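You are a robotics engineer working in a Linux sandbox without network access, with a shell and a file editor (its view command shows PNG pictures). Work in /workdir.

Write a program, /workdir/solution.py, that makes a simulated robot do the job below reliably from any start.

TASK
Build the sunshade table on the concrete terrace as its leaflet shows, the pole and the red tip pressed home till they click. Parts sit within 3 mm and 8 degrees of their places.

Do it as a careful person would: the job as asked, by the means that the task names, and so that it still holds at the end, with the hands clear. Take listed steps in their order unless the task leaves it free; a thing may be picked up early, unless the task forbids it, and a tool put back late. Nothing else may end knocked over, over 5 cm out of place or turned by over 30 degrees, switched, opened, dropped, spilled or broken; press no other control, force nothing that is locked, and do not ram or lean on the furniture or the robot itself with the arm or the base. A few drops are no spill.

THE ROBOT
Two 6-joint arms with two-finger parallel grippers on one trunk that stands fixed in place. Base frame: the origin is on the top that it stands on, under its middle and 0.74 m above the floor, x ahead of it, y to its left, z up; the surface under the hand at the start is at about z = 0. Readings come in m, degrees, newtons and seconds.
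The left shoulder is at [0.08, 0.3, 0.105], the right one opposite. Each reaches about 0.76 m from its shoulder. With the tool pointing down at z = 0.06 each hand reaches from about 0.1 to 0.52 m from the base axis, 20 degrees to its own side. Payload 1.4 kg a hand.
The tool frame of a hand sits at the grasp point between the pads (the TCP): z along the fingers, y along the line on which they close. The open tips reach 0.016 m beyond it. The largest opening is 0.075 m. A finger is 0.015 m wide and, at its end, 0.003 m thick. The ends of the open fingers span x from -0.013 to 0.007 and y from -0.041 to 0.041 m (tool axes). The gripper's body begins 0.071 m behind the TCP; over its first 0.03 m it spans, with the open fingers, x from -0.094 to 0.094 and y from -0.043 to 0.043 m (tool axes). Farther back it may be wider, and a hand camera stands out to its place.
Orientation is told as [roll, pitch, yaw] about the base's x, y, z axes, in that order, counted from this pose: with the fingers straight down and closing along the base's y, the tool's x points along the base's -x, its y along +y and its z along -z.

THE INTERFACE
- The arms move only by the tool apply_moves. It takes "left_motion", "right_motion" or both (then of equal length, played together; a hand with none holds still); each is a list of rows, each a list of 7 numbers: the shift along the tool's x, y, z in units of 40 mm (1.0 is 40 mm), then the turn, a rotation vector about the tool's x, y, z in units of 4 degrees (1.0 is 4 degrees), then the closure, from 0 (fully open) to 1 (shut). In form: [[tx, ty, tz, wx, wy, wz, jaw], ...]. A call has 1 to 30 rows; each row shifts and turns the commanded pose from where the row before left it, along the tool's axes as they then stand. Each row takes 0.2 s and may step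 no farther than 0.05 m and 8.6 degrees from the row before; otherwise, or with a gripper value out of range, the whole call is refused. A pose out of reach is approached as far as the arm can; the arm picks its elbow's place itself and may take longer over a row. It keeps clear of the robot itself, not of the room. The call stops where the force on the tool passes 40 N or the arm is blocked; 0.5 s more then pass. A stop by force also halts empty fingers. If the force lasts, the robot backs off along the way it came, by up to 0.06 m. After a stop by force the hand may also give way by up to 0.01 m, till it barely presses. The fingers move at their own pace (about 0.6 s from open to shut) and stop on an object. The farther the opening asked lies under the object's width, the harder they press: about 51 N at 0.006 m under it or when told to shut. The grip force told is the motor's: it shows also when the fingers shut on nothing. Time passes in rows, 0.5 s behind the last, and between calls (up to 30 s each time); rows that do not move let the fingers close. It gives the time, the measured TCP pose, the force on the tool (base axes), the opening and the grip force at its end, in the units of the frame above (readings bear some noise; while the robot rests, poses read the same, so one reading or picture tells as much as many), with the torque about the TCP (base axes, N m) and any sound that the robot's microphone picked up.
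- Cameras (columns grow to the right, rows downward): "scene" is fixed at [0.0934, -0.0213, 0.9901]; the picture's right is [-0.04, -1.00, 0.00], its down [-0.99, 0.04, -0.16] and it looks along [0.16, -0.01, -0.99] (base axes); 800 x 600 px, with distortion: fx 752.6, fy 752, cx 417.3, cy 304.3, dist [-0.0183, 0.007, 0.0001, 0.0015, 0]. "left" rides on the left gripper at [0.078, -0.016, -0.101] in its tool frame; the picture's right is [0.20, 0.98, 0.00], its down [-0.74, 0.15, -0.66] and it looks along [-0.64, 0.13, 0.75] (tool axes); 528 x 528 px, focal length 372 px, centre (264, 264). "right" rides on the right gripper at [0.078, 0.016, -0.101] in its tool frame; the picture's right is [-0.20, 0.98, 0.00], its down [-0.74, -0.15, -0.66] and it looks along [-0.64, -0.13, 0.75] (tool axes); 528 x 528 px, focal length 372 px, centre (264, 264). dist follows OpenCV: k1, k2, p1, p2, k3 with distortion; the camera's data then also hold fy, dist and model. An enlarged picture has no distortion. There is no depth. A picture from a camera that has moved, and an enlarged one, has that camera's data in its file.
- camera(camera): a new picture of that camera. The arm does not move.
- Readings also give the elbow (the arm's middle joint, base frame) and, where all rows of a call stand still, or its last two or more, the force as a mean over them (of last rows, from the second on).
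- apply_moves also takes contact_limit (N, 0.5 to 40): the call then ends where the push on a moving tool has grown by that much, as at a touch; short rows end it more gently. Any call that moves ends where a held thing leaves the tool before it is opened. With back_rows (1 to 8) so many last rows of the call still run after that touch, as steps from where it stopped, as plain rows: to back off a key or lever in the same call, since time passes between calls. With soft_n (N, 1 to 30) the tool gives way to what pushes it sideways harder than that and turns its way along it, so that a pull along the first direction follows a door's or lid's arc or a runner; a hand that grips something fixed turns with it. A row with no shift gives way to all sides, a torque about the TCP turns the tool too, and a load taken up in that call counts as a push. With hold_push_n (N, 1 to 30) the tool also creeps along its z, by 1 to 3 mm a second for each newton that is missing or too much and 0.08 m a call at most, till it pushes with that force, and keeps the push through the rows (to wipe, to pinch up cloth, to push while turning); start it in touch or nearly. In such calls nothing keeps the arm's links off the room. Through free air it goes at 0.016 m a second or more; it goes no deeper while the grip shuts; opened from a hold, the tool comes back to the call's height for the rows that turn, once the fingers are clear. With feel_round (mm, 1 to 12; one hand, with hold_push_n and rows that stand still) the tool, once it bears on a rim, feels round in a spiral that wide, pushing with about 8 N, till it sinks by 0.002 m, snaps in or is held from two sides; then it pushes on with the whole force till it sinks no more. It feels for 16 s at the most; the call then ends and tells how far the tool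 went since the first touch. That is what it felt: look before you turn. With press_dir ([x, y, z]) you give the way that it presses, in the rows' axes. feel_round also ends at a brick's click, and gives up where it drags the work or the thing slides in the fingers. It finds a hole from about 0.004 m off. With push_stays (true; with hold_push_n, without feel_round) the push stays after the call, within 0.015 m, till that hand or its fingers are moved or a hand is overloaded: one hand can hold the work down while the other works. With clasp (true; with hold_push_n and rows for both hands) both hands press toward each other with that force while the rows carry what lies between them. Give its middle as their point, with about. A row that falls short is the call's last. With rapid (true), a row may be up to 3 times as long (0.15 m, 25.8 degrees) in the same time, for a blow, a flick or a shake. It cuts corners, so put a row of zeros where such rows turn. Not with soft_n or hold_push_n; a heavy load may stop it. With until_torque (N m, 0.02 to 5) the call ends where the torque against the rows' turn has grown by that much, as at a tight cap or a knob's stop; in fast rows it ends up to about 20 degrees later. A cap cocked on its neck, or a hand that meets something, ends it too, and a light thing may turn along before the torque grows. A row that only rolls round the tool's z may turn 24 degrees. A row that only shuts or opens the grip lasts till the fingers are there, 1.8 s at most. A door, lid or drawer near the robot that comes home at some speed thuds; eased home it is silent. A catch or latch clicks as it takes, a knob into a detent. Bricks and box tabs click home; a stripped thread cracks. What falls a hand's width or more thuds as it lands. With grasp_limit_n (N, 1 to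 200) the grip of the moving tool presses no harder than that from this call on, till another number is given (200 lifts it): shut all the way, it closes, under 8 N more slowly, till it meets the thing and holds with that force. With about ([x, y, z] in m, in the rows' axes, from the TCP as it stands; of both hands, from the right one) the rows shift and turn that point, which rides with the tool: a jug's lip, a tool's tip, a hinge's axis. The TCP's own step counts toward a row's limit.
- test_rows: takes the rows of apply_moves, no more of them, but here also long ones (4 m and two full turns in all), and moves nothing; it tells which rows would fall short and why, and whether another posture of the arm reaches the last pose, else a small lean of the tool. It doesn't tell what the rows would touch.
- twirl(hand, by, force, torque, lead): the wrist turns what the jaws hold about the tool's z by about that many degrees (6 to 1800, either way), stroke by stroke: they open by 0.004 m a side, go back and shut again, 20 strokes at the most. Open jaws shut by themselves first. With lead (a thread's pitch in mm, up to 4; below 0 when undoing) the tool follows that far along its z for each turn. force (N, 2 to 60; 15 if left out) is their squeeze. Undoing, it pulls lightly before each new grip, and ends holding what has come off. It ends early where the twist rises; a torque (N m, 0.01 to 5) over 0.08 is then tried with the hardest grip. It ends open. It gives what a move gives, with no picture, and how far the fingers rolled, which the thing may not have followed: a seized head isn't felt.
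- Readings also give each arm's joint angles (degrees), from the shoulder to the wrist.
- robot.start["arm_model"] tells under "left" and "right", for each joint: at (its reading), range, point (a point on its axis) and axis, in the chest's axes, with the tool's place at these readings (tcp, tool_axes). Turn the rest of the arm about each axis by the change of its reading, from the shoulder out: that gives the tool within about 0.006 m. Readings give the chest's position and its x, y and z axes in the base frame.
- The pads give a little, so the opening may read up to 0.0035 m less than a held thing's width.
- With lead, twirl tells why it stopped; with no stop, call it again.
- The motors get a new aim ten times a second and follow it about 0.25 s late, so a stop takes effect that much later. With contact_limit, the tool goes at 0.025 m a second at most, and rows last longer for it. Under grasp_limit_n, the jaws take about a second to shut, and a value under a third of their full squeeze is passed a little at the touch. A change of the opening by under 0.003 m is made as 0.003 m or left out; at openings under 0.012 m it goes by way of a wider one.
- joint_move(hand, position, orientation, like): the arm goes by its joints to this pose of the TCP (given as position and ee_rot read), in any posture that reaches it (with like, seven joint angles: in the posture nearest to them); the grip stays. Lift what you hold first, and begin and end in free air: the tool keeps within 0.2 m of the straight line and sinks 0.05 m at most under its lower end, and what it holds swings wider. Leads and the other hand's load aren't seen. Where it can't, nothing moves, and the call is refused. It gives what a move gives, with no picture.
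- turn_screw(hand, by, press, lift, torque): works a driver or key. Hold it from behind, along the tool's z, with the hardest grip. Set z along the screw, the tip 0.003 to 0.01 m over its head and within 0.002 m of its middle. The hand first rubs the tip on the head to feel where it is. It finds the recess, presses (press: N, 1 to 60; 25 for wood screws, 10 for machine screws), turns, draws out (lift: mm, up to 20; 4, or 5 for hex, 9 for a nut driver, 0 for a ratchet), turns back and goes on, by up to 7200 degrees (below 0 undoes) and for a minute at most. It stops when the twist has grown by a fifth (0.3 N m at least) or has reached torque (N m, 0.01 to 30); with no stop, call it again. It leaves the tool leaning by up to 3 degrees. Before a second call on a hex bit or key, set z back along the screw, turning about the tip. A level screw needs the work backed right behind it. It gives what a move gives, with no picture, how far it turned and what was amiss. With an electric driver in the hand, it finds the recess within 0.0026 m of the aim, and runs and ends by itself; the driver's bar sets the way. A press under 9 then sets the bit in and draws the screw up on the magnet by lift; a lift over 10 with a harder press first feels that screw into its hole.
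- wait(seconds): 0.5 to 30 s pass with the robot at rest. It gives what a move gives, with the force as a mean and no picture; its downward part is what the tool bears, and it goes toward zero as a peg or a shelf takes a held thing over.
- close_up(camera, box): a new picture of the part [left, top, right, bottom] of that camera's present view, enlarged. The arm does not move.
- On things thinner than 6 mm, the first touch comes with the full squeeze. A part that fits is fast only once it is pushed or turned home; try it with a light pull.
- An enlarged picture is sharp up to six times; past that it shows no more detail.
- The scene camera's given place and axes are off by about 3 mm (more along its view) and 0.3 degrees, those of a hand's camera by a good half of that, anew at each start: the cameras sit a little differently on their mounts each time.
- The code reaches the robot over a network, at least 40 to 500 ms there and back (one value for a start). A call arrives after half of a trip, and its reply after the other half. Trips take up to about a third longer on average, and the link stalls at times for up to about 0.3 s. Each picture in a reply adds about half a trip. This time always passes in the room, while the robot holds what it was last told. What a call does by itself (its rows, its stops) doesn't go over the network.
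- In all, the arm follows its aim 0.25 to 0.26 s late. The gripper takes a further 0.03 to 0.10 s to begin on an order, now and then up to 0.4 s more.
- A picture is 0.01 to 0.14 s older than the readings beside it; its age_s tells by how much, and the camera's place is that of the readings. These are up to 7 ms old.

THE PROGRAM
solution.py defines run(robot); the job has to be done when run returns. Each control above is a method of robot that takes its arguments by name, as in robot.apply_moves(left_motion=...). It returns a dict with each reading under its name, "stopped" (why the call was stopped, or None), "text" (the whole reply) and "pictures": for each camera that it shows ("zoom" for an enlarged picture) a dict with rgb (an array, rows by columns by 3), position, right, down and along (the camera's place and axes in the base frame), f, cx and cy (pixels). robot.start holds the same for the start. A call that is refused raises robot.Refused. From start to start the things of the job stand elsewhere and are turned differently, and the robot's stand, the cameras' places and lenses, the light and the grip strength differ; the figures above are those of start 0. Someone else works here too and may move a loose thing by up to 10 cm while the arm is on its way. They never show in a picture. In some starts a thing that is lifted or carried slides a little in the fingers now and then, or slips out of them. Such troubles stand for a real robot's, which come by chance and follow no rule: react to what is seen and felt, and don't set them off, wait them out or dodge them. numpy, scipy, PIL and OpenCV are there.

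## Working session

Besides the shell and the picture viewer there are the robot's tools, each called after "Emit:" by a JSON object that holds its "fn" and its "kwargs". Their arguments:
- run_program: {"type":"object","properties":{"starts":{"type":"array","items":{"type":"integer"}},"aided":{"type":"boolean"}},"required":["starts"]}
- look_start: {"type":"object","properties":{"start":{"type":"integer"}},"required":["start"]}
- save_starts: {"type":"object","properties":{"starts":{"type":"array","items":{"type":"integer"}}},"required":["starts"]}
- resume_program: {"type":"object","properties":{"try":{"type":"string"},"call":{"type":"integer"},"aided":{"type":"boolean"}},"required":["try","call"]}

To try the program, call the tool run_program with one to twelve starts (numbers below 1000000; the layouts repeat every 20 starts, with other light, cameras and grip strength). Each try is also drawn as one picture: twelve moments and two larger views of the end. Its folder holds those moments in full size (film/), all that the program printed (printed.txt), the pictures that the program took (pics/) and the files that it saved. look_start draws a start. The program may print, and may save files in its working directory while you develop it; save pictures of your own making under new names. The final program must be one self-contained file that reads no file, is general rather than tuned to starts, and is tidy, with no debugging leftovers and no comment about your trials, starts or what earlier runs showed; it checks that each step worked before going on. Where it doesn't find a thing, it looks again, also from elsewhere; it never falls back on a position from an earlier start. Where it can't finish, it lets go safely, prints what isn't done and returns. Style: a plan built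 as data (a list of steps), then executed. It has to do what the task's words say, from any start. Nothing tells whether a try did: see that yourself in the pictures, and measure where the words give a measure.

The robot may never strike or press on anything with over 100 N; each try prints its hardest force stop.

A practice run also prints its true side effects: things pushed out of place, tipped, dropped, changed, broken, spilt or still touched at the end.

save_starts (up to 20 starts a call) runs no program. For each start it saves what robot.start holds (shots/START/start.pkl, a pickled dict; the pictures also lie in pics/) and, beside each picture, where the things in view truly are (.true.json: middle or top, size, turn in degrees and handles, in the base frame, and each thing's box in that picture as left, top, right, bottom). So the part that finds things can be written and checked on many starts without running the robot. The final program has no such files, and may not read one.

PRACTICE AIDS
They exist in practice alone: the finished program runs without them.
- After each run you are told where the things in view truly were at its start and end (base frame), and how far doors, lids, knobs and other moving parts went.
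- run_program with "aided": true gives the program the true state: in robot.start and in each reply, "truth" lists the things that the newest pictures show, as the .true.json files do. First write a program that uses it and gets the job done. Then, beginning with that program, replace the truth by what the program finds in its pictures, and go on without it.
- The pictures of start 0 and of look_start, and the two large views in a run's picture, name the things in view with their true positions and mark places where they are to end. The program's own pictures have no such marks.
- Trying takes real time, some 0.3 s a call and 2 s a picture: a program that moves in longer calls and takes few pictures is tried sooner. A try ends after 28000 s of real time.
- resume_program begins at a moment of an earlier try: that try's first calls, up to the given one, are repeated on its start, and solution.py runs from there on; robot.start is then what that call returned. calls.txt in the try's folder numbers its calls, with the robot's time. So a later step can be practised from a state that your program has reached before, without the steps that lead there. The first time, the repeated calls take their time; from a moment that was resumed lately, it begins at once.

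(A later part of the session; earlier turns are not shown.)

```bash
cd /workdir && cat src/30_vision.py src/40_chain.py
```

```text
# ---------------------------------------------------------------- pictures

class View:
    """A picture with its camera's pose in the base frame; white is the camera's colour cast."""

    def __init__(self, picture, frame, white=np.ones(3)):
        self.rgb, self.pose, self.white = np.asarray(picture['rgb']), frame, white
        self.focal, self.centre = picture['f'], np.array([picture['cx'], picture['cy']]) - 0.5
        if picture.get('dist') is not None:
            lens, ideal = (np.array([[self.focal, 0, self.centre[0]], [0, fy, self.centre[1]], [0, 0, 1]])
                           for fy in (picture.get('fy', self.focal), self.focal))
            self.rgb = cv2.undistort(self.rgb, lens, np.array(picture['dist']), None, ideal)
        self.size = np.array(self.rgb.shape[1::-1])
        tone = cv2.GaussianBlur(np.log(self.rgb.astype('f4') + 40), (0, 0), 0.7)
        self.tone = 2 * tone - tone.mean(2, keepdims=True)
        self.maps = {}

    @property
    def eye(self):
        return self.pose[:3, 3]

    def pixels(self, points):
        local = (points - self.eye) @ self.pose[:3, :3]
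        return local[..., :2] / np.maximum(local[..., 2:], MM) * self.focal + self.centre

    def grain(self, points):
        """The pixels, one at least, to the smallest detail that the shapes get right at these points."""
        return max(1.0, 0.3 * MM * self.focal / np.median(norm(points - self.eye)))

    def on_level(self, pixel, z):
        """Where the ray through a pixel meets the level at height z."""
        ray = self.pose[:3, :3] @ np.r_[pixel - self.centre, self.focal]
        return self.eye + ray * (z - self.eye[2]) / min(ray[2], -1e-6)

    def shows(self, points, blockers):
        pixels = self.pixels(points)
        seen = ((pixels > 3) & (pixels < self.size - 4)).all(1)
        for blocker in blockers:
            seen[seen] = ~blocker.hides(self.eye, points[seen])
        return seen

    def covered(self, things):
        """For each pixel, whether it lies within the hull of one of some things."""
        mask = np.zeros(self.rgb.shape[:2], 'u1')
        for thing in things:
            corners = self.pixels(carry(thing.pose, thing.shape.skin)).clip(-9999, 9999).astype('i4')
            cv2.fillConvexPoly(mask, cv2.convexHull(corners), 1)
        return mask > 0

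    def outline(self, thing, blockers):
        """The thing's edges in sight: points, their normals in the picture, and their kinds."""
        edges = thing.shape.edges(carry(inverse(thing.pose), self.eye[None])[0])
        points = carry(thing.pose, edges[:, :3])
        along = self.pixels(points + 0.1 * MM * edges[:, 3:6] @ thing.pose[:3, :3].T) - self.pixels(points)
        long_enough = norm(along) > 0.03 * MM * self.focal / norm(points - self.eye)
        seen = self.shows(points, blockers) & long_enough
        return points[seen], unit(along[seen])[:, ::-1] * [1, -1], edges[seen, 6]

    def coloured(self, thing, blockers):
        """The thing's surface points in sight, by colour."""
        bands = [(name, carry(thing.pose, points)) for name, points in thing.shape.colours]
        return [(name, points[self.shows(points, blockers)]) for name, points in bands]

    def likeness(self, colour):
        """For each pixel, from 0 to 1, how well it goes with a colour of the kit."""
        if colour not in self.maps:
            rgb = cv2.GaussianBlur(self.rgb, (0, 0), 0.8) / (255 * self.white)
            hue, depth, light = cv2.split(cv2.cvtColor(rgb.astype('f4'), cv2.COLOR_RGB2HSV))
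            middle, spread, least, most, dimmest = COLOURS[colour]
            self.maps[colour] = np.clip(np.minimum.reduce([
                (spread - abs(wrap(hue - middle, 360))) / 6, (depth - least) / (0.3 * least + 0.02),
                (most - depth) / 0.08, (light - dimmest) / (0.6 * dimmest)]) + 0.5, 0, 1)
        return self.maps[colour]

    def edginess(self, shrink):
        """For eight directions, how near each pixel of a shrunk picture lies to such an edge."""
        if shrink not in self.maps:
            small = cv2.resize(self.tone, None, fx=1 / shrink, fy=1 / shrink, interpolation=cv2.INTER_AREA)
            gx, gy = cv2.Sobel(small, -1, 1, 0) / 8, cv2.Sobel(small, -1, 0, 1) / 8
            xx, xy, yy = (gx * gx).sum(2), (gx * gy).sum(2), (gy * gy).sum(2)
            layers = []
            for angle in np.arange(8) * np.pi / 8:
                c, s = float(np.cos(angle)), float(np.sin(angle))
                across = np.clip(c * c * xx + 2 * c * s * xy + s * s * yy, 0, xx + yy)
                lead = np.maximum(np.sqrt(across) - 1.5 * np.sqrt(xx + yy - across), 0)
                layers.append(cv2.GaussianBlur(np.tanh(lead / 0.03), (0, 0), 1.0))
            self.maps[shrink] = np.array(layers) - 0.5 * np.mean(layers, 0)
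        return self.maps[shrink]

    def match(self, points, normals, thin, reach):
        """Looks across each expected edge: where the picture's edge is, and how clear it is."""
        pixels, offsets = self.pixels(points), np.arange(-reach - 2, reach + 2.01, 0.5)
        line = pixels[:, None] + offsets[:, None] * normals[:, None]
        aside = (normals[:, ::-1] * [-1, 1])[:, None]
        tone = sum(cv2.remap(self.tone, (line + k * aside).astype('f4'), None, cv2.INTER_LINEAR,
                             borderMode=cv2.BORDER_REPLICATE) for k in (-1.5, 0, 1.5)) / 3
        grey = tone.mean(2)
        before, after = grey[:, :-8] - grey[:, 4:-4], grey[:, 8:] - grey[:, 4:-4]
        groove = np.where(np.minimum(before, after) > 0, 3.5 * (before + after), 0)
        strength = np.where(thin[:, None] > 0, groove, norm(tone[:, 6:-2] - tone[:, 2:-6]))
        a, b, c, offsets = strength[:, :-2], strength[:, 1:-1], strength[:, 2:], offsets[5:-5]
        merit = np.where((b >= a) & (b > c) & (b > 0.04), np.tanh(b / 0.2), 0)
        best = np.arange(len(points)), (merit * np.exp(-1.4 * (offsets / reach) ** 2)).argmax(1)
        between = np.clip((a - c)[best] / np.minimum((a - 2 * b + c)[best], -1e-6), -1, 1) / 4
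        return pixels + (offsets[best[1]] + between)[:, None] * normals, merit[best]


def look_up(layers, pixels, *layer):
    """Values of a map at pixels; 0 outside it."""
    x, y = np.moveaxis(np.rint(pixels).astype(int), -1, 0)
    height, width = layers.shape[-2:]
    inside = (x >= 0) & (x < width) & (y >= 0) & (y < height)
    return layers[(*layer, y.clip(0, height - 1), x.clip(0, width - 1))] * inside


def directions(normals):
    """Each edge's direction, one of eight, and a weight by which rare directions count for more."""
    layer = np.rint(heading(normals) / (np.pi / 8)).astype(int) % 8
    weight = np.bincount(layer)[layer] ** -0.5
    return layer, weight * len(weight) / (weight.sum() + 1e-9)


def lattice(step, spans, axes=np.eye(3)):
    """Shifts in steps, up to the spans either way along three axes (columns)."""
    ticks = [np.arange(-(span // step), span // step + 1) * step for span in spans]
    return np.transpose(combine(*ticks)) @ axes.T, step


def search(views, things, poses, shifts, blockers, reluctance=0.04):
    """Tries a thing at each pose with each shift, any further things with it; gives (score, pose), best first.

    reluctance is what the longest shift costs.
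    """
    moves, step = shifts
    riding = [np.eye(4) if thing.pose is None else inverse(things[0].pose) @ thing.pose for thing in things]
    found = []
    for frame in poses:
        trial = [Thing(thing.name, thing.shape, frame @ offset) for thing, offset in zip(things, riding)]
        sums, counts = np.zeros((2, len(moves))), np.full((2, 1), 12.0)
        for view in views:
            shrink = int(np.clip(step * view.focal / norm(trial[0].middle - view.eye) / 1.6, 1, 6))
            for thing in trial:
                points, normals, thin = view.outline(thing, trial + blockers)
                keep = np.flatnonzero(thin == 0)
                keep = keep[::1 + len(keep) // 120]
                layer, weight = directions(normals[keep])
                pixels = (view.pixels(points[keep] + moves[:, None]) + 0.5) / shrink - 0.5
                sums[0] += look_up(view.edginess(shrink), pixels, layer) @ weight
                counts[0] += len(keep)
                for colour, points in view.coloured(thing, trial + blockers):
                    points = points[::1 + len(points) // 40]
                    sums[1] += 0.5 * look_up(view.likeness(colour), view.pixels(points + moves[:, None])).sum(1)
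                    counts[1] += len(points)
        score = (sums / counts).sum(0) - reluctance * (norm(moves) / (norm(moves).max() + MM)) ** 2
        found.append((score.max(), pose(place=moves[score.argmax()]) @ frame))
    return sorted(found, key=lambda entry: -entry[0])


Play = namedtuple('Play', 'items frame sigma')


def play(items, frame, shift_mm, turn_deg):
    """Lets views or things move together by about so much, along and round a frame's axes."""
    return Play(items, frame.copy(), np.r_[np.ones(3) * shift_mm * MM, np.ones(3) * turn_deg * DEG] + 1e-7)


def fit(views, things, plays, blockers, reaches=(6, 4, 3, 2)):
    """Moves what has play till the things' edges lie on the pictures'; gives the moves' covariance."""
    starts = [[item.pose for item in p.items] for p in plays]
    stiffness = np.concatenate([p.sigma for p in plays]) ** -2
    x = np.zeros(len(stiffness))
    for reach in reaches:
        pairs = []
        for view in views:
            for thing in things:
                points, normals, thin = view.outline(thing, blockers)
                if len(points):
                    grain = view.grain(points)
                    pairs.append((view, thing, carry(inverse(thing.pose), points), normals / grain,
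                                  *view.match(points, normals, thin, round(reach * grain))))
        for _ in range(4):
            normal, pull = np.diag(stiffness), stiffness * x
            for view, thing, local, normals, seen, merit in pairs:
                points = carry(thing.pose, local)
                pixels, depth = view.pixels(points), (points - view.eye) @ view.pose[:3, 2]
                error = ((pixels - seen) * normals).sum(1)
                slope = np.c_[view.focal * normals, ((view.centre - pixels) * normals).sum(1)]
                slope = slope / depth[:, None] @ view.pose[:3, :3].T
                rows = np.zeros((len(points), len(x)))
                for i, p in enumerate(plays):
                    sign = (thing in p.items) - (view in p.items)
                    if sign:
                        way = sign * slope @ p.frame[:3, :3]
                        rows[:, 6 * i:6 * i + 6] = np.c_[way, np.cross(carry(inverse(p.frame), points), way)]
                weight = merit / (1 + (error / (0.35 * reach)) ** 2) ** 2
                # An outline may look a little swollen or shrunk, which tells nothing about its distance.
                outward = np.sign(((pixels - view.pixels(thing.middle)) * normals).sum(1))
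                swell = rows.T @ (weight * outward) / (weight.sum() + 10)
                weighted = (rows - np.outer(outward, swell)).T * weight
                normal += weighted @ rows
                pull += weighted @ error
            x -= np.linalg.solve(normal, pull)
            moved = {}
            for p, first, move in zip(plays, starts, x.reshape(-1, 6)):
                for item, frame in zip(p.items, first):
                    moved[item] = item.pose = p.frame @ twist(move) @ inverse(p.frame) @ moved.get(item, frame)
    return np.linalg.inv(normal)


def support(views, thing, blockers, slack=0.5 * MM):
    """The shares of a thing's edges and colours that the pictures bear out, and its edges in sight."""
    edges, colours = [np.zeros(0)], [np.zeros(0)]
    for view in views:
        points, normals, thin = view.outline(thing, blockers)
        if len(points):
            allowed = np.maximum(0.8, slack * view.focal / norm(points - view.eye))
            seen, merit = view.match(points, normals, thin, int(np.median(allowed)) + 2)
            in_place = norm(seen - view.pixels(points)) < allowed
            edges.append(directions(normals)[1] * np.minimum(2 * merit, 1) * in_place)
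        colours += [look_up(view.likeness(name), view.pixels(spots)) for name, spots in view.coloured(thing, blockers)]
    edges, colours = np.concatenate(edges), np.concatenate(colours)
    return edges.sum() / max(len(edges), 1), colours.sum() / max(len(colours), 1), len(edges)


# ---------------------------------------------------------------- arms

class Chain:
    """An arm's kinematics.  Joints: azimuth, three pitches, side swing and roll."""

    def __init__(self, start, hand):
        model, used = start['arm_model'][hand], [0, 1, 3, 4, 5, 6]
        chest = pose(np.transpose(start['chest axes']), start['chest position'])
        point = carry(chest, np.array(model['point'])[used])
        axis = np.array(model['axis'])[used] @ chest[:3, :3].T
        tool = chest @ pose(turn(turn_of(np.transpose(model['tool_axes']))), model['tcp'])
        wrist = point[4] + axis[4] * np.dot(point[5] - point[4], axis[4])
        self.foot = np.r_[point[0, :2], point[1, 2]]
        self.ledge = norm(point[1] - self.foot)
        self.links = norm(np.diff([point[1], point[2], point[3], wrist], axis=0))
        self.reach = (tool[:3, 3] - wrist) @ tool[:3, :3] * [1, 0, 1]
        self.home = self.joints(tool)
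        sense = np.sign((self.jacobian(self.home)[3:].T * axis).sum(1))
        travel = (np.array(model['range']) - np.array(model['at'])[:, None])[used] * DEG
        self.low, self.high = np.sort(self.home[:, None] + sense[:, None] * travel).T
        self.low[[2, 5]], self.high[5] = (12 * DEG, -112 * DEG), 112 * DEG

    def frames(self, q):
        """Frames at the shoulder, elbow, forearm's end, wrist and TCP, each with z along its link."""
        plane = about(2, q[..., 0])
        place, out = self.foot + plane[..., 0] * self.ledge, []
        for i, length in enumerate(self.links):
            axes = plane @ about(1, q[..., 1:i + 2].sum(-1))
            out.append(pose(axes, place))
            place = place + axes[..., 2] * length
        axes = axes @ about(0, q[..., 4])
        out.append(pose(axes, place))
        axes = axes @ about(2, q[..., 5])
        return out + [pose(axes, place + axes @ self.reach)]

    def tool(self, q):
        return self.frames(q)[-1]

    def joints(self, tool):
        """The joint angles for tool poses; the elbow is straight where they lie too far."""
        wrist = tool[..., :3, 3] - tool[..., :3, :3] @ self.reach - self.foot
        azimuth = heading(wrist)
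        axes = about(2, -azimuth) @ tool[..., :3, :3]
        side = -np.arcsin(np.clip(axes[..., 1, 2], -1, 1))
        pitch = np.arctan2(axes[..., 0, 2], axes[..., 2, 2]) % (2 * np.pi)
        roll = np.arctan2(axes[..., 1, 0], axes[..., 1, 1])
        a, b, c = self.links
        out = norm(wrist[..., :2]) - self.ledge - c * np.sin(pitch)
        up = wrist[..., 2] - c * np.cos(pitch)
        elbow = np.arccos(np.clip((out ** 2 + up ** 2 - a * a - b * b) / (2 * a * b), -1, 1))
        lean = np.arctan2(out, up) - np.arctan2(b * np.sin(elbow), a + b * np.cos(elbow))
        return np.stack([azimuth, lean, elbow, pitch - lean - elbow, side, roll], -1)

    def jacobian(self, q):
        shoulder, elbow, forearm, wrist, tool = self.frames(q)
        axes = np.array([EZ] + [shoulder[:3, 1]] * 3 + [wrist[:3, 0], wrist[:3, 2]])
        points = np.array([self.foot] + [f[:3, 3] for f in (shoulder, elbow, forearm, wrist, wrist)])
        return np.vstack([np.cross(axes, tool[:3, 3] - points).T, axes.T])

    def slack(self, q):
        """How far the joint that is nearest to an end of its range lies from it."""
        return np.minimum(q - self.low, self.high - q).min(-1)

    def outreach(self, q):
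        """How far the wrist lies before the arm's own axis; near that axis the arm swings about."""
        return self.ledge + np.sin(np.cumsum(q[..., 1:4], -1)) @ self.links

    def usable(self, q, care=1):
        """Whether postures keep off the joints' ends, full stretch and the arm's own axis."""
        spare = np.minimum.reduce([self.slack(q), q[..., 1] + 52 * DEG, 77 * DEG - abs(q[..., 4])])
        return (spare > care * 7 * DEG) & (self.outreach(q) > 0.085 + care * 0.015)
```

```bash
cd /workdir && cat src/42_arm.py src/50_room.py
```

```text
def ball_row(a, b, radius, spacing):
    """Balls from a to b, all in mm."""
    n = int(np.ceil(norm(np.subtract(b, a)) / spacing)) + 1
    return np.c_[np.linspace(a, b, n), np.full(n, radius)] * MM


JAW = 75 * MM
PADS = shift(z=9 * MM)
FINGER = np.vstack([ball_row((back + r, r, z), (front - r, r, z), r, 1.5 * r + 3) for z, back, front, r in (
    (14, -8, 7, 2), (9, -12, 7, 2.6), (2, -18, 7, 3.4), (-6, -25, 7.5, 4.2), (-16, -34, 8, 5.2),
    (-28, -47, 9, 7), (-41, -68, 9, 9.5), (-57, -96, 10, 13))])
PALM = np.vstack([ball_row((-81, y, -71), (-3, y, -71), 14, 20) for y in (-29, 0, 29)] + [
    ball_row((-45, 0, -105), (-45, 0, -180), 32, 25), ball_row((-72, 0, -100), (-72, 0, -100), 24, 1),
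    ball_row((-10, 0, -125), (66, 0, -116), 10, 13)])
LINKS = (ball_row((0, 0, 70), (0, 0, 264), 40, 45),
         np.vstack([ball_row((-5, 0, -5), (-45, 0, 5), 52, 50), ball_row((-58, 0, 25), (0, 0, 252), 38, 40)]),
         np.vstack([ball_row((0, 0, 30), (0, 0, 30), 38, 1), ball_row((-35, 0, 74), (-62, 0, 74), 36, 30)]))
# The fingers, and their ends most of all, may come closer to the work than the rest of an arm.
NIMBLE = np.r_[np.ones(sum(map(len, LINKS)) + len(PALM) + 1), np.tile(np.where(FINGER[:, 2] > 0, 6, 2.5), 2)]
STIFFNESS = np.array([80, 80, 80, 10, 10, 10])
BACKLASH = 0.14 * DEG
TOUCH = 2.0
WRIGGLES = 2.5, 3.5, 5
# Expected size of an arm's errors: base pose, joint zeros, camera mount, backlash.
DOUBT = np.r_[np.array([15, 8, 8]) * MM, np.full(3, 1 * DEG), np.array([0.6, 0.5, 0.5, 4, 3, 3]) * DEG,
              np.full(3, 2 * MM), np.full(3, 0.2 * DEG), 0.4]


class Arm:
    """One arm: turns readings into true poses, and true poses into rows."""

    def __init__(self, robot, hand):
        self.robot, self.hand, self.chain = robot, hand, Chain(robot.start, hand)
        self.aim = self.reading = tool_reading(robot.start, hand)
        self.bracket = inverse(self.reading) @ camera_reading(robot.start['pictures'][hand])
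        self.q = self.chain.joints(self.reading)
        self.column = ball_row((0, 0, -60), (0, 0, 5), 58, 70) + np.r_[self.chain.foot, 0]
        self.lag, self.closure, self.width, self.wrench = 0.0, 0.0, JAW, np.zeros(6)
        self.held, self.in_hand, self.clicked = None, None, False
        self.white, self.sightings, self.drift, self.stops = np.ones(3), [], np.eye(4), []
        self.believe(np.zeros(len(DOUBT)))

    def believe(self, errors):
        self.errors, self.base = errors, twist(errors[:6])
        self.offsets, self.mount = errors[6:12], self.bracket @ twist(errors[12:18])

    def calibrate(self, camera, pivot, covariance):
        """Adds a camera pose measured round a pivot, and fits the arm's errors to all such."""
        noise = np.diag(np.r_[np.full(3, 0.4 * MM), np.full(3, 0.08 * DEG)] ** 2)
        weight = np.linalg.cholesky(np.linalg.inv(covariance + noise)).T
        self.sightings.append((self.q, self.lag, camera, pivot, weight))
        q, lag, camera, pivot, weight = map(np.array, zip(*self.sightings))

        def misfit(x):
            self.believe(x * DOUBT)
            off = inverse(pivot) @ self.tool_at(q, lag) @ self.mount @ inverse(camera) @ pivot
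            return np.r_[(weight @ np.c_[off[:, :3, 3], turn_of(off[:, :3, :3])][..., None]).ravel(), x]

        self.drift = np.eye(4)
        self.believe(DOUBT * least_squares(misfit, self.errors / DOUBT, loss='soft_l1', f_scale=2, max_nfev=12).x)

    def frames(self, q, lag=0.0):
        q = q + self.offsets + np.multiply.outer(lag * (1 + self.errors[18]), np.eye(6)[0])
        return [self.drift @ self.base @ frame for frame in self.chain.frames(q)]

    def tool_at(self, q, lag=0.0):
        return self.frames(q, lag)[-1]

    @property
    def tool(self):
        return self.tool_at(self.q, self.lag)

    def solve(self, tool):
        return self.chain.joints(inverse(self.drift @ self.base) @ tool) - self.offsets

    def balls(self, q, width, load=np.zeros((0, 3))):
        """Centres and radii of balls round the arm, and round a load's points in the tool's frame."""
        frames, finger = self.frames(q), FINGER + [0, width / 2, 0, 0]
        camera = np.r_[self.mount[:3, 3] - 13 * MM * self.mount[:3, 2], 20 * MM]
        hand = np.vstack([PALM, camera, finger, finger * [1, -1, 1, 1], np.c_[load, np.zeros(len(load))]])
        groups = [*zip(frames, LINKS), (frames[-1], hand)]
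        return (np.concatenate([carry(frame, balls[:, :3]) for frame, balls in groups], -2),
                np.concatenate([balls[:, 3] for _, balls in groups]))

    def load(self):
        return carry(self.in_hand, self.held.shape.skin) if self.held else np.zeros((0, 3))

    def body(self, q=None):
        centres, radii = self.balls(self.q if q is None else q, self.width)
        return Balls(np.vstack([np.c_[centres, radii], self.column]))

    def note(self, reading):
        q = self.chain.joints(reading)
        self.lag = np.clip(self.lag + self.q[0] - q[0], -BACKLASH, BACKLASH)
        self.reading, self.q = reading, q
        if self.held:
            self.held.pose = self.tool @ self.in_hand

    def hold(self, thing):
        self.held, self.in_hand = thing, inverse(self.tool) @ thing.pose

    def look(self, point=None, span=None):
        """A picture from the hand's camera once it is still, enlarged round a point if one is given."""
        for _ in range(3):
            before, whole = self.reading, View(self.robot.start['pictures'][self.hand], self.tool @ self.mount)
            picture = photograph(self.robot, self.hand, whole, point, span)
            self.note(camera_reading(picture) @ inverse(self.bracket))
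            if norm((self.reading - before)[:3, 3]) < 0.8 * MM and abs(self.reading - before).max() < 0.5 * DEG:
                break
        return View(picture, self.tool @ self.mount, self.white)

    def trust(self, view):
        """Takes a fitted view of its own camera as the truth about where the hand is just now."""
        self.drift = view.pose @ inverse(self.tool @ self.mount) @ self.drift

    def send(self, aims, **options):
        """Plays rows that lead the commanded pose through the aims, which are in the readings' terms."""
        for first in range(0, len(aims), 30):
            path = np.array([self.aim, *aims[first:first + 30]])
            steps = inverse(path[:-1]) @ path[1:]
            jaws = np.full(len(steps), self.closure)
            rows = np.c_[steps[:, :3, 3] / (40 * MM), turn_of(steps[:, :3, :3]) / (4 * DEG), jaws]
            try:
                reply = self.robot.apply_moves(**{self.hand + '_motion': rows.tolist()}, **options)
            except self.robot.Refused as refusal:
                raise Trouble('the %s arm refused a move: %s' % (self.hand, refusal))
            self.aim, self.width = path[-1], reply[self.hand + '_grip_width']
            self.wrench = np.r_[reply[self.hand + '_wrist_force'], reply[self.hand + '_ft_torque']]
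            self.clicked |= any(sound in reply['text'].lower() for sound in ('click', 'snap'))
            self.note(tool_reading(reply, self.hand))
            heard(reply)  #D
            if reply['stopped'] or 'out of reach' in reply['text']:
                self.aim = self.reading
                self.stops.append(self.q)
                raise Trouble('the %s arm was stopped: %s' % (self.hand, reply['stopped'] or 'out of reach'))

    def straight(self, aim, pace=20 * MM):
        """Aims that take the commanded pose straight to the last of them."""
        move, swing = aim[:3, 3] - self.aim[:3, 3], turn_of(self.aim[:3, :3].T @ aim[:3, :3])
        n = 1 + int(max(norm(move) / pace, norm(swing) / (5 * DEG)))
        share = np.arange(1, n + 1)[:, None] / n
        return pose(self.aim[:3, :3] @ turn(share * swing), self.aim[:3, 3] + share * move)

    def nudge(self, move, swing=np.zeros(3), point=np.zeros(3), pace=10 * MM):
        """Shifts the commanded pose and turns it about a point of the tool's frame."""
        pivot = pose(place=carry(self.aim, point[None])[0])
        self.send(self.straight(pivot @ twist(np.r_[move, swing]) @ inverse(pivot) @ self.aim, pace))

    def miss(self, goal, point):
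        """What a point of the tool's frame lacks of where a goal pose has it, and the turn that the tool lacks."""
        return carry(goal - self.tool, point[None])[0], turn_of(goal[:3, :3] @ self.tool[:3, :3].T)

    def settle(self, goal, point=np.zeros(3), across=1.5 * MM, askew=1 * DEG):
        """Goes to a pose through free air, and works off what the soft joints leave of the move."""
        for count in range(7):
            move, swing = self.miss(goal, point)
            if norm(move[:2]) < across and abs(move[2]) < 3 * MM and norm(swing) < askew:
                break
            gain = 0.75 if count else 1
            self.nudge(gain * move, gain * swing * (norm(swing) > 0.7 * askew), point)

    def glide(self, goal, point=np.zeros(3), across=1 * MM, step=6 * MM, wriggles=0):
        """Goes up or down to a pose in steps, each only while a point of the tool keeps to the plumb line.

        Gives the height that is left: more than a millimetre or so if something is in the way.
        A held part that sticks in a close fit is wriggled, up to so many times at one place.
        """
        way = np.sign(self.miss(goal, point)[0][2])
        least, unanswered, waited, tried = np.inf, 0.0, 0, 0
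        for _ in range(200):
            move, swing = self.miss(goal, point)
            left = way * move[2]
            trace('glide', move / MM, swing / DEG, self.wrench[:3])  #D
            if left < least - 0.7 * MM:
                least, unanswered = left, 0.0
            if left < 1 * MM:
                break
            resistance = -way * self.wrench[2] - way
            if unanswered > 22 * MM or resistance > (4 if unanswered > 5 * MM else 8):
                self.relax(way * TOUCH)
                if left < 3 * MM or tried == wriggles:
                    break
                self.wriggle(point, way * WRIGGLES[tried])
                move, unanswered, tried = self.miss(goal, point)[0], 0.0, tried + 1
                log('  wriggled from %.1f to' % (left / MM), move / MM)  #D
                if way * move[2] < left - 1.5 * MM:
                    goal, tried = shift(*-move[:2]) @ goal, 0
                continue
            waited = 0 if norm(move[:2]) < across * (1 + 0.15 * waited) else waited + 1
            advance = 0 if waited else np.clip(left, 1.5 * MM, step)
            unanswered += advance
            self.nudge(np.r_[0.75 * move[:2], way * advance], 0.3 * swing * (norm(swing) > 0.7 * DEG), point)
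        return left

    def straining(self, aim, wrenches):
        """Aims, from a given one, at which the soft joints give the tool so much more force and torque."""
        return self.chain.tool(self.chain.joints(aim) + wrenches @ self.chain.jacobian(self.q) / STIFFNESS)

    def pushing(self, aim, forces, point):
        return self.straining(aim, np.concatenate([forces, np.cross(self.reading[:3, :3] @ point, forces)], -1))

    def relax(self, push=0.0):
        """Takes the strain out of the joints, but for a push up or down, so that the hand stays put once free."""
        for _ in range(3):
            self.send([self.aim] * 4)
            trace('relax', self.wrench[:3], self.wrench[3:] * 10, self.tool[:3, 3] / MM)  #D
            excess = self.wrench + push * np.eye(6)[2]
            self.send(self.straight(self.straining(self.aim, 0.9 * excess)))
            if norm(excess[:3]) < 5:
                break

    def wriggle(self, point, push):
        """Pushes a point of the tool up or down with a force that leans every way in turn."""
        beat = np.arange(1, 23)
        lean = 0.65 * abs(push) * np.clip(np.minimum(beat - 1, 22 - beat) / 3, 0, 1)
        more = (push - np.sign(push) * TOUCH) * np.minimum(beat / 3, 1)
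        forces = np.c_[lean * np.cos(beat * np.pi / 4), lean * np.sin(beat * np.pi / 4), more]
        self.send(self.pushing(self.aim, forces, point))
        self.relax(np.sign(push) * TOUCH)

    def press(self, point, most):
        """Presses a point of the tool straight down, harder and harder till something clicks; tells whether it did."""
        slack, start = self.straining(self.aim, self.wrench * [0.5, 0.5, 1, 0.5, 0.5, 0.5]), self.tool[2, 3]
        for force in np.arange(6, most + 1, 3):
            self.send(self.straight(self.pushing(slack, -force * EZ, point), 4 * MM))
            trace('press', force, self.tool[:3, 3] / MM, self.wrench[:3])  #D
            if self.clicked or self.tool[2, 3] < start - 18 * MM:
                break
        self.relax(-TOUCH)
        return self.clicked

    def follow(self, route):
        """Goes through free air by a list of joint angles."""
        qs = np.vstack([np.linspace(a, b, 2 + int(abs(b - a).max() / (0.3 * DEG)))[1:]
                        for a, b in zip(route, route[1:])])
        tools = self.chain.tool(qs)
        steps = inverse(tools[:-1]) @ tools[1:]
        effort = np.maximum(norm(steps[:, :3, 3]) / (28 * MM), norm(turn_of(steps[:, :3, :3])) / (5.5 * DEG))
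        effort = np.r_[0, np.cumsum(effort)]
        inner = np.linspace(0, effort[-1], 3 + int(effort[-1]))[1:-1]
        marks = np.r_[inner[0] / 2, inner, (inner[-1] + effort[-1]) / 2]
        self.drift = np.eye(4)
        aims = tools[np.searchsorted(effort, marks)]
        self.send([*self.straight(aims[0]), *aims[1:], tools[-1]])

    def open(self, width):
        self.held, self.closure = None, np.clip(1 - width / JAW, 0, 1)
        self.send([self.aim])

    def shut(self, force):
        self.closure, self.clicked = 1.0, False
        self.send([self.aim], grasp_limit_n=force)


def photograph(robot, camera, whole, point, span):
    """A camera's picture; with a point, the part of its whole view that spans so much round it."""
    if point is not None:
        half = max(whole.size[0] / 12, 0.5 * span * whole.focal / norm(point - whole.eye))
        half = np.minimum(half * whole.size / whole.size[1], whole.size / 2)
        middle = np.clip(whole.pixels(point), half, whole.size - half)
        box = [int(v) for v in np.r_[middle - half, middle + half]]
        return robot.close_up(camera=camera, box=box)['pictures']['zoom']
    return robot.camera(camera=camera)['pictures'][camera]


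# ---------------------------------------------------------------- planning

LEVER = np.array([0.4, 0.4, 0.35, 0.28, 0.2, 0.1])
SIGHT = unit(np.array([0, -0.38, 1]))


class Room:
    """What the arms have to keep clear of, and ways through it."""

    def __init__(self, arms):
        self.arms, self.fixed, self.parts, self.bounds, self.haunts = arms, [], [], [], {}
        self.random = np.random.default_rng(0)

    def things(self):
        return self.fixed + [part for part in self.parts if part.pose is not None]

    def obstacles(self):
        """The things, the bounds, and the room that a part which isn't located may take up."""
        return self.things() + self.bounds + [haunt for part, haunt in self.haunts.items() if part.pose is None]

    def blockers(self):
        return self.things() + [arm.body() for arm in self.arms]

    def other(self, arm):
        return self.arms[1 - self.arms.index(arm)]

    def gap(self, arm, q, width=None, load=None, skip=(), close=(), partner=None):
        """The arm's clearance at each of the joint angles q: from things, itself and the other arm.

        close are things that the fingers may all but touch.
        partner is a list of joint angles that the other arm may have; left out, it stays as it is.
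        """
        centres, radii = arm.balls(q, arm.width if width is None else width, arm.load() if load is None else load)
        low, high = centres.min((0, 1)), centres.max((0, 1))
        reach = ((low + high)[None, None] / 2, norm(high - low) / 2 + 80 * MM)
        nimble = np.r_[NIMBLE, np.ones(len(radii) - len(NIMBLE))]
        gaps = [thing.gap(centres, radii, nimble if thing in close else 1) for thing in self.obstacles()
                if thing is not arm.held and thing not in skip and thing.gap(*reach)[0] < 10 * MM]
        coarse = np.flatnonzero((radii > 12 * MM) | (np.arange(len(radii)) % 6 == 0))
        centres, radii = centres[:, coarse], radii[coarse]
        other = self.other(arm)
        for angles in [other.q] if partner is None else partner:
            body = other.body(angles)
            keep = (body.radii > 12 * MM) | (np.arange(len(body.radii)) % 6 == 0)
            gaps.append(apart(centres, radii, body.centres[keep], body.radii[keep]) - 15 * MM)
        upper, hand = len(LINKS[0]), sum(map(len, LINKS))
        for near in (centres[:, :upper], radii[:upper] + 6 * MM), (arm.column[:, :3], arm.column[:, 3] + 30 * MM):
            gaps.append(3 * apart(centres[:, hand:], radii[hand:], *near))
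        return np.min([*gaps, arm.chain.outreach(q) - 45 * MM], 0)

    def route(self, arm, goal, margin):
        """A list of joint angles that leads the arm to the goal, by two trees that grow together."""
        ends = np.array([arm.q, goal])
        spare = self.gap(arm, ends) - 3 * MM

        def free(a, b):
            q = np.linspace(a, b, 2 + int(norm((b - a) * LEVER) / (10 * MM)))
            need = np.minimum(margin, (spare + 0.15 * norm((q[:, None] - ends) * LEVER)).min(1))
            return q, np.logical_and.accumulate(self.gap(arm, q) >= need)

        def grow(tree, target):
            near = min(tree, key=lambda way: norm((way[-1] - target) * LEVER))
            q, clear = free(near[-1], target)
            if clear.sum() > 2 or clear.all():
                tree.append(near + [target if clear.all() else q[clear][-2]])
            return clear.all()

        trees = [[ends[0]]], [[ends[1]]]
        low, high = arm.chain.low + 8 * DEG, arm.chain.high - 8 * DEG
        joined = grow(trees[0], goal)
        for count in range(500):
            if joined:
                break
            spread = min(0.05 + 0.004 * count, 0.3) / LEVER
            target = ends[0] + self.random.random() * (goal - ends[0]) + self.random.normal(0, spread)
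            grow(trees[count % 2], np.clip(target, low, high))
            joined = grow(trees[1 - count % 2], trees[count % 2][-1][-1])
        if not joined:
            raise Trouble('no free way for the %s arm' % arm.hand)
        way = trees[0][-1] + trees[1][-1][-2::-1]
        for _ in range(25 if len(way) > 2 else 0):
            i, j = np.sort(self.random.choice(len(way) - 1, 2, replace=False))
            a, b = (way[k] + self.random.random() * (way[k + 1] - way[k]) for k in (i, j))
            if free(a, b)[1].all():
                way = way[:i + 1] + [a, b] + way[j + 1:]
        return way

    def travel(self, arm, goal, margin=18 * MM):
        if abs(goal - arm.q).max() > 1.5 * DEG:
            arm.follow(self.route(arm, goal, margin))

    def outlooks(self, arm, point, distances, margin, partner=None):
        """Free joint angles from which the hand's camera sees a point past the fingers, and its poses."""
        yaw, pitch, side, roll = self.random.uniform((-90, 85, -55, -110), (90, 205, 55, 110), (30000, 4)).T * DEG
        axes = about(2, heading(point - arm.chain.foot) + yaw) @ about(1, pitch) @ about(0, side) @ about(2, roll)
        axes = axes @ arm.mount[:3, :3]
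        cameras = pose(axes, point - self.random.uniform(*distances, (len(axes), 1)) * (axes @ SIGHT))
        q = arm.solve(cameras @ inverse(arm.mount))
        keep = np.flatnonzero(arm.chain.usable(q) & (cameras[:, 2, 3] > point[2] + 10 * MM))
        if len(keep):
            cells = np.rint(4 * unit(cameras[keep, :3, 3] - point) + 4).astype(int) @ [81, 9, 1]
            keep = keep[np.argsort(np.bincount(cells)[cells] * self.random.random(len(keep)))[:700]]
            keep = keep[self.gap(arm, q[keep], partner=partner) > margin]
        return q[keep], cameras[keep]


def apart(centres, radii, others, other_radii):
    """The least clearance of each set of balls from other balls."""
    squares = ((centres ** 2).sum(-1)[..., None] + (others ** 2).sum(-1)[..., None, :]
               - 2 * centres @ np.swapaxes(others, -1, -2))
    return (np.sqrt(np.maximum(squares, 0)) - radii[:, None] - other_radii).min((-2, -1))
```

```bash
cd /workdir && cat src/60_setup.py src/65_find.py
```

```text
# ---------------------------------------------------------------- getting ready

class Bench:
    """The robot at its work place: finds the site, and calibrates cameras and arms on the terrace."""

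    def __init__(self, robot):
        self.robot = robot
        self.arms = [Arm(robot, hand) for hand in HANDS]
        self.room = Room(self.arms)
        self.terrace, self.board, self.stand = Thing('terrace', TERRACE), Thing('board', BOARD), Thing('stand', STAND)
        self.leaflet = Thing('leaflet', LEAFLET_ROOM)
        picture = robot.start['pictures']['scene']
        self.scene = View(picture, camera_reading(picture))
        self.rests = {}
        self.room.parts = [Part(step.kind) for step in PLAN]

    def look(self, point=None, span=None):
        """A picture from the scene camera, enlarged round a point if one is given."""
        view = View(photograph(self.robot, 'scene', self.scene, point, span), self.scene.pose, self.scene.white)
        if point is None:
            self.scene = view
        return view

    def find_site(self):
        """Finds board, terrace and leaflet in the last scene picture; tells whether it shows them."""
        view, pair = self.scene, [self.terrace, self.board]
        bodies = [arm.body() for arm in self.arms]
        rough = search([view], pair, shift(0.3) @ spin(np.arange(-75, 76, 3) * DEG),
                       lattice(6 * MM, (0.18, 0.24, 0)), [])[0][1]
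        self.terrace.pose = self.board.pose = search([view], pair, rough @ spin(np.arange(-2, 3) * DEG),
                                                     lattice(1.5 * MM, (8 * MM, 8 * MM, 0)), bodies)[0][1]
        fit([view], pair, [play(pair, self.board.pose, (10, 10, 0), (0, 0, 3)), play([view], view.pose, 4, 0.3)],
            pair + bodies)
        site = self.stand.pose = self.board.pose
        leaning = site @ shift(0.175) @ spin(np.arange(-8, 9) * DEG) @ pose(about(1, -LEAFLET_SLOPE))
        self.leaflet.pose = search([view], [Thing('leaflet', LEAFLET)], leaning,
                                   lattice(3 * MM, (0.04, 0.16, 0), site[:3, :3]), bodies)[0][1]
        self.room.fixed = [self.terrace, self.board, self.stand, self.leaflet, Thing('table', TABLE, np.eye(4)),
                           Thing('poolside', POOLSIDE, site), Thing('other leaflet', OTHER_LEAFLET, site)]
        self.room.fixed += [Thing('peg', PEG, site @ shift(*np.array(at) * MM)) for at in PEGS]
        self.room.bounds = [Thing('boom', BOOM, np.eye(4)), Thing('wall', WALL, site)]
        self.room.bounds += [Thing('foot', ARM_FOOT, pose(place=arm.chain.foot * [1, 0.9, 0])) for arm in self.arms]
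        self.room.bounds.append(Thing('clutter', CLUTTER, np.eye(4)))
        self.room.haunts = {part: Thing('pole', POLE_ROOM, self.held_by_board(POLE))
                            for part in self.room.parts if part.kind is POLE}
        return support([view], self.board, pair + bodies)[0] > 0.5

    def choose_rests(self):
        """Three postures for each arm: each hides little of the table, least of all what those before hide."""
        spots = np.transpose(combine(np.arange(0.12, 0.6, 0.03), np.arange(-0.42, 0.43, 0.03), 0.02))
        spots = np.vstack([spots, *(carry(self.held_by_board(k), k.shape.skin[::25]) for k in (POLE, TABLE_TOP))])
        spots = spots[self.scene.shows(spots, [])]
        for arm in self.arms:
            side = np.sign(arm.chain.foot[1])
            choices = side * np.arange(0, 141, 10), (-42, -20, 5, 30), (55, 80, 105, 125), (30, 80), 0, 0
            q = np.transpose(combine(*choices)) * DEG
            q = q[arm.chain.usable(q) & (self.room.gap(arm, q, partner=[]) > 35 * MM)]
            wrists = arm.frames(q)[3][:, :3, 3]
            bother = 1.5 * abs(side * q[:, 0] - 40 * DEG) + 4 * norm(wrists - arm.chain.foot - 0.2 * EZ)
            hidden = np.array([arm.body(angles).hides(self.scene.eye, spots) for angles in q])
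            weight, self.rests[arm] = np.exp(-norm(spots - self.terrace.middle) / 0.3), []
            for _ in range(3):
                best = np.argmin(hidden @ weight + bother)
                self.rests[arm].append(q[best])
                weight = weight * np.where(hidden[best], 8, 0.8)

    def rest(self, *arms, choice=0, margin=18 * MM):
        for arm in arms or self.arms:
            self.room.travel(arm, self.rests[arm][choice], margin)

    def whiten(self, view):
        """The colour cast of a view's camera, from the board."""
        spots = np.transpose(combine(np.arange(-100, 121, 20) * MM, np.arange(-290, 291, 20) * MM, 6 * MM))
        spots = carry(self.board.pose, spots)
        x, y = view.pixels(spots[view.shows(spots, self.room.blockers())]).astype(int).T
        return view.rgb[y, x] / BOARD_COLOUR

    def calibrate(self, arm):
        """Looks at the terrace from many sides and fits the arm's errors to what it sees; tells whether it could."""
        pair, tried, casts = [self.terrace, self.board], [], []
        before, arm.sightings = self.terrace.pose, []
        for count in range(16):
            known = len(arm.sightings)
            margin = (22 if known > 1 else 45 - count) * MM
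            q, cameras = self.room.outlooks(arm, self.terrace.middle, (0.2, 0.4) if known > 1 else (0.27, 0.33), margin)
            steep = unit(cameras[:, :3, 3] - self.terrace.middle)[:, 2]
            q, steep = q[steep > 0.5], steep[steep > 0.5]
            if not len(q):
                continue
            if known:
                merit = norm((q[:, None] - np.array(tried)) * [1.5, 1, 1, 1, 1, 0.7]).min(1)
            else:
                merit = steep - norm(q[:, 4:]) + self.room.random.normal(0, 0.1 * count, len(q))
            tried.append(q[merit.argmax()])
            try:
                self.room.travel(arm, tried[-1], margin)
            except Trouble:
                continue
            view, blockers = arm.look(), self.room.blockers()
            span = (40, 20, 15)[known] * MM if known < 3 else 10 * MM
            swings = self.terrace.pose @ spin(np.arange(-6, 7, 2) * DEG * (1 if known < 2 else 0.3))
            shifts = lattice(span / 14, (span, span, span / 5), view.pose[:3, :3])
            view.pose = self.terrace.pose @ inverse(search([view], pair, swings, shifts, blockers)[0][1]) @ view.pose
            fit([view], [self.terrace], [play([view], self.terrace.pose, 10, 3)], blockers, (6, 4, 3))
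            covariance = fit([view], pair, [play([view], self.terrace.pose, 10, 3)], blockers, (5, 3, 2, 2))
            edges, _, seen = support([view], self.terrace, blockers)
            off = inverse(self.terrace.pose) @ arm.tool @ arm.mount @ inverse(view.pose) @ self.terrace.pose  #D
            log('cal', arm.hand, arm.q / DEG, 'edges %.2f %d' % (edges, seen), 'pred', off[:3, 3] / MM, turn_of(off[:3, :3]) / DEG)  #D
            if edges > 0.65 and seen > 150:
                arm.calibrate(view.pose, self.terrace.pose, covariance)
                casts.append(self.whiten(view))
            else:  #D
                snap('cal', [view], pair, blockers)  #D
            if len(arm.sightings) == 9:
                break
        self.rest(arm)
        self.follow_terrace()
        if len(arm.sightings) < 5 or norm((self.terrace.pose - before)[:2, 3]) > 2 * MM:
            return False
        arm.white = np.median(np.vstack(casts), 0)
        log('errors', arm.errors[:3] / MM, arm.errors[3:12] / DEG, arm.errors[12:15] / MM, arm.errors[15:18] / DEG, arm.errors[18], arm.white)  #D
        return True

    def set_up(self):
        """Finds the site, first roughly and then with the arms out of the way, and calibrates the arms."""
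        self.look()
        self.find_site()
        self.choose_rests()
        self.rest(margin=40 * MM)
        self.look()
        if not self.find_site():
            raise Trouble('the terrace is not to be seen')
        self.scene.white = np.median(self.whiten(self.scene), 0)
        snap('site', [self.scene], [self.terrace, self.board, Thing('l', LEAFLET, self.leaflet.pose)], self.room.blockers())  #D
        for choice in range(3):
            self.rest(choice=choice, margin=40 * MM)
            if self.follow_terrace():
                break
        self.board.pose = self.terrace.pose
        self.rest(margin=40 * MM)
        for arm in self.arms:
            if not any(self.calibrate(arm) for _ in range(3)):
                raise Trouble('the %s camera does not make out the terrace' % arm.hand)
        self.room.bounds = [bound for bound in self.room.bounds if bound.shape is not CLUTTER]

    def prepare(self):
        """Lifts the hands off the table and sets up, in up to three goes."""
        for arm in self.arms:
            arm.send(arm.straight(shift(z=65 * MM) @ arm.aim @ pose(about(1, -15 * DEG))))
        for _ in range(2):
            with suppress(Trouble):
                return self.set_up()
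        self.set_up()

    def held_by_board(self, kind):
        return self.board.pose @ shift(*np.array(kind.holder) * MM)

    def built(self):
        return [part for part in self.room.parts if part.seat is not None]

    def ground(self, point):
        """The height of the surface under a point."""
        for slab in self.terrace, self.board:
            x, y, _ = carry(inverse(slab.pose), point[None])[0]
            if slab.shape.low[0] < x < slab.shape.high[0] and slab.shape.low[1] < y < slab.shape.high[1]:
                return slab.shape.high[2]
        return 0.0

    def follow_terrace(self):
        """Finds the terrace anew, with all that is built on it: where it was, or round there in the whole picture."""
        terrace, before = self.terrace, self.terrace.pose
        blockers = [b for b in self.room.blockers() if b is not terrace]
        if self.scene.shows(carry(before, terrace.shape.fixed_edges[:, :3]), blockers).mean() < 0.3:
            return False
        for wide in False, True:
            if wide:
                terrace.pose = search([self.look()], [terrace], before @ spin(np.arange(-40, 41, 2) * DEG),
                                      lattice(3 * MM, (0.12, 0.12, 0)), blockers)[0][1]
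            view = self.look(terrace.middle, 0.19)
            terrace.pose = search([view], [terrace], terrace.pose @ spin(np.arange(-3, 4) * DEG),
                                  lattice(1 * MM, (8 * MM, 8 * MM, 0)), blockers)[0][1]
            fit([view], [terrace], [play([terrace], terrace.pose, (3, 3, 0), (0, 0, 2))], blockers)
            edges, _, seen = support([view], terrace, blockers)
            log('terrace', (inverse(before) @ terrace.pose)[:3, 3] / MM, '%.1f deg %.2f %d' % (heading((inverse(before) @ terrace.pose)[:, 0]) / DEG, edges, seen))  #D
            if edges > 0.5 and seen > 60:
                for part in self.built():
                    part.pose = terrace.pose @ part.seat
                return True
            snap('terrace', [view], [terrace], blockers)  #D
        terrace.pose = before
        return False


# ---------------------------------------------------------------- finding the parts

def at_level(view, part, frames, level):
    """A part's poses, shifted along the line of sight till their lowest points are at a level."""
    ray = view.eye - part.middle
    return pose(place=np.multiply.outer(level - part.lowest(frames), ray / ray[2])) @ frames


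class Finder:
    """Keeps the parts' poses up to date."""

    def __init__(self, bench):
        self.bench, self.room, self.ransacked = bench, bench.room, False

    def others(self, part):
        return [thing for thing in self.room.blockers() if thing is not part]

    def loose(self):
        """The parts that lie about, the largest first."""
        held = [arm.held for arm in self.room.arms]
        parts = [part for part in self.room.parts if part.seat is None and part not in held]
        return sorted(parts, key=lambda part: -part.shape.radius)

    def borne_out(self, views, part, least, colour=0.25):
        """The share of a part's edges that show; 0 if it is too small, or if little more and little colour show."""
        edges, colours, seen = support(views, part, self.room.blockers())
        log('  support', part.name, '%.2f %.2f %d' % (edges, colours, seen))  #D
        return edges * (seen > 15 and edges > least and edges + colours > least + colour)

    def blots(self, view, part):
        """The pixels round which a view has most of a part's colour, leaving out what is known."""
        colour = part.shape.colours[-1][0]
        known = [thing for thing in self.room.things() if thing is not part and thing in self.room.parts]
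        likeness = view.likeness(colour) * ~view.covered(known)
        if colour == 'wood':
            likeness *= view.covered([self.bench.board]) & ~view.covered([self.bench.stand])
        blockers = [b for b in self.room.blockers() if b not in self.room.parts and b is not self.bench.terrace]
        ray = view.eye - view.on_level(view.centre, 0)
        size = part.shape.radius * view.focal / norm(ray) * np.sqrt(unit(ray)[2])
        heat, blots = cv2.GaussianBlur(likeness, (0, 0), 0.6 * size), []
        for _ in range(40):
            _, peak, _, pixel = cv2.minMaxLoc(heat)
            if peak < 0.15 or len(blots) == 4:
                break
            cv2.circle(heat, pixel, int(2 * size), 0, -1)
            point = view.on_level(np.array(pixel), 15 * MM)[None]
            if CLUTTER.distance(point)[0] < 0.15 and view.shows(point, blockers)[0]:
                blots.append(np.array(pixel))
        return blots

    def poses_at(self, view, part, pixel):
        """A part's poses at rest that have the middle of its colour at a pixel."""
        found = []
        for frame in part.resting():
            centre = carry(frame, part.shape.colours[-1][1]).mean(0)
            levels = [self.bench.ground(view.on_level(pixel, centre[2] + z)) for z in (0, BOARD.high[2], DECK)]
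            found += [pose(place=view.on_level(pixel, centre[2] + z) - centre) @ frame
                      for z in {*levels[:2], max(levels)}]
        return found

    def guesses(self, view, part):
        """The likeliest poses of a part that lies about in a whole view: by colour, and if it is wooden by outline."""
        reach = 6 * MM + 0.3 * part.shape.radius
        near, far = lattice(reach / 6, (reach, reach, 0)), lattice(3 * MM, (0.082, 0.082, 0))
        tiles = shift(*combine((0.17, 0.33, 0.49), np.arange(-0.4, 0.41, 0.16), BOARD.high[2]))
        by_colour = [search([view], [part], self.poses_at(view, part, pixel), near, self.others(part))[0]
                     for pixel in self.blots(view, part) if part.kind is not POLE]
        by_outline = [search([view], [part], tile @ part.resting(), far, [])[0] for tile in tiles if part.kind.holder]
        return [frame for found in (by_colour, by_outline) for _, frame in sorted(found, key=lambda e: -e[0])[:4]]

    def sunk(self, part, frame):
        """How deep a part at a pose would reach into the board, the pole's stand or the terrace."""
        skin, slabs = carry(frame[None], part.shape.skin), (self.bench.board, self.bench.stand, self.bench.terrace)
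        return max(0, *(-slab.gap(skin, 0)[0] - 1 * MM for slab in slabs))

    def swallowed(self, part):
        """Whether a part's pose has it within a larger one that lies about, so that it must be a mistake."""
        axis = carry(part.pose, np.outer(np.linspace(0, part.shape.height, 9), EZ))
        return any((other.gap(axis[:, None], 0) < 0).mean() > 0.3 for other in self.loose()
                   if other.pose is not None and other.shape.radius > part.shape.radius)

    def likeliest(self, view, part, frames, step, reach):
        """Of some poses with level shifts, the one that best matches a view and is neither sunk nor aloft."""
        def likelihood(entry):
            score, frame = entry
            middle = carry(frame, part.shape.height / 2 * EZ[None])[0]
            aloft = max(0, part.lowest(frame) - self.bench.ground(middle))
            return score - (self.sunk(part, frame) + 0.1 * aloft + 0.02 * middle[2]) / (12 * MM)

        found = search([view], [part], frames, lattice(step, (reach, reach, 0)), self.others(part))
        return max(found, key=likelihood)[1]

    def refine(self, view, part, frames, reach):
        """Fits a part that lies about to a close view, starting from the best of some poses."""
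        part.pose = self.likeliest(view, part, frames, 1 * MM, reach)
        if part.kind.pointed:
            frames, shifts = part.rockings(part.pose[:3, 3], (3.5, 7)), lattice(0.6 * MM, (3 * MM,) * 3)
            part.pose = search([view], [part], frames, shifts, self.others(part))[0][1]
        fit([view], [part], part.leeway((3, 3, 1), 2), self.room.blockers())

    def prop_up(self, view, part):
        """Tilts a part that doesn't look as if it lay flat, if that fits better; its low end may be on the board."""
        def merit():
            return support([view], part, self.room.blockers())[0] - self.sunk(part, part.pose) / (8 * MM)

        flat, flat_merit = part.pose, merit()
        fits = [(max(flat_merit + 0.08, 0.72), flat)]
        levels = [part.lowest()] + [BOARD.high[2]] * int(part.lowest() > DECK / 2)
        for level in levels if flat_merit < 0.75 else ():
            part.pose = flat
            for tilts, step, reach in ((8, 16, 24, 32), 1.8, 17), ((4, 8), 1, 6), ((2, 4), 0.6, 3), ((1, 2), 0.6, 3):
                frames = at_level(view, part, part.rockings(part.middle, tilts), level)
                part.pose = self.likeliest(view, part, frames, step * MM, reach * MM)
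            fit([view], [part], part.leeway((2, 2, 0.5), 1), self.room.blockers())
            log('  propped %.2f for %.2f' % (merit(), flat_merit), 'tilt %.1f level %.0f' % (np.arccos(np.clip(part.pose[2, 2], -1, 1)) / DEG, level / MM))  #D
            fits.append((merit() - level / (150 * MM) * (len(levels) > 1), part.pose))
        part.pose = max(fits, key=lambda entry: entry[0])[1]

    def examine(self, camera, part, guess, on_holder=False):
        """Fits the part to an enlarged picture round a guess; gives the fit's merit, 0 if it is not there."""
        part.pose = guess
        view = camera.look(part.middle, part.size + 40 * MM)
        if on_holder:
            leans = np.arange(0.7, 6.5, 0.7) if part.kind is POLE else ()
            self.refine(view, part, part.rockings(guess[:3, 3] + 7 * MM * EZ, leans, 36), 1 * MM)
        else:
            pixel = view.pixels(carry(guess, part.shape.colours[-1][1]).mean(0))
            self.refine(view, part, self.poses_at(view, part, pixel), 10 * MM)
            part.pose = at_level(view, part, part.pose, max(part.lowest(), 0))
            self.prop_up(view, part)
        snap('find ' + part.name, [view], [part], self.room.blockers(), (part.middle, 0.5 * part.size + 0.015))  #D
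        in_sight = view.shows(carry(part.pose, part.shape.skin), self.others(part)).mean()
        plausible = in_sight > 0.4 and (on_holder or self.sunk(part, part.pose) < 4 * MM and not self.swallowed(part))
        least = 0.7 if part.kind.holder and not on_holder else 0.55  # the wooden parts look much like the table
        return self.borne_out([view], part, least, 0.5) * in_sight * plausible

    def seek(self, camera, view, part):
        """Looks for a part on its holder, if it has one, and then all over a whole view."""
        if part.kind.holder:
            home = self.bench.held_by_board(part.kind)
            if view.shows(carry(home, part.shape.skin), self.others(part)).mean() < 0.4:
                return
            if self.examine(camera, part, home, on_holder=True):
                return
        part.pose, found = None, [(0, None)]
        for guess in self.guesses(view, part):
            found.append((self.examine(camera, part, guess), part.pose))
            if found[-1][0] > 0.68:
                break
        part.pose = max(found, key=lambda entry: entry[0])[1]
        if part.kind is POLE and part.pose is not None:  # its ends look alike, but it topples away from its foot
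            part.pose = min(part.ends(part.pose), key=lambda end: norm(end[:3, 3] - part.last_foot))

    def sweep(self, camera):
        """Looks with one camera for the parts that are missing, and drops those that have gone."""
        view = camera.look()
        if camera is self.bench:
            self.bench.follow_terrace()
            for part in self.loose():
                if part.pose is not None:
                    edges, colours, seen = support([view], part, self.room.blockers())
                    if seen > 30 and (colours < 0.3 or edges + colours < 0.8):
                        log('gone', part.name, '%.2f %.2f %d' % (edges, colours, seen))  #D
                        part.lose()
        for part in self.loose():
            if part.pose is not None and self.swallowed(part):
                log('swallowed', part.name)  #D
                part.lose()
            if part.pose is None:
                self.seek(camera, view, part)
                compare(self.bench, part)  #D

    def survey(self, kind):
        """Brings all poses up to date, looking again from elsewhere for what is missing; gives the parts of a kind."""
        bench = self.bench

        def found():
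            return [part for part in self.loose() if part.kind is kind and part.pose is not None]

        def content():
            return all(part.pose is not None for part in self.loose()) or self.ransacked and found()

        for choice in range(3):
            bench.rest(choice=choice)
            self.sweep(bench)
            if content():
                return found()
        for y, x in zip(*combine((0.3, -0.3, 0.1, -0.1, 0.48, -0.48), (0.22, 0.45))):
            arm, spot = bench.arms[int(y < 0)], np.array([x, y, 0])
            bench.rest(self.room.other(arm))
            q, cameras = self.room.outlooks(arm, spot, (0.28, 0.4), 30 * MM)
            if len(q):
                self.room.travel(arm, q[unit(cameras[:, :3, 3] - spot)[:, 2].argmax()])
                self.sweep(arm)
            if content():
                break
        self.ransacked = True
        bench.rest()
        if not found():
            raise Trouble('the %s is nowhere to be seen' % kind.name)
        return found()
```

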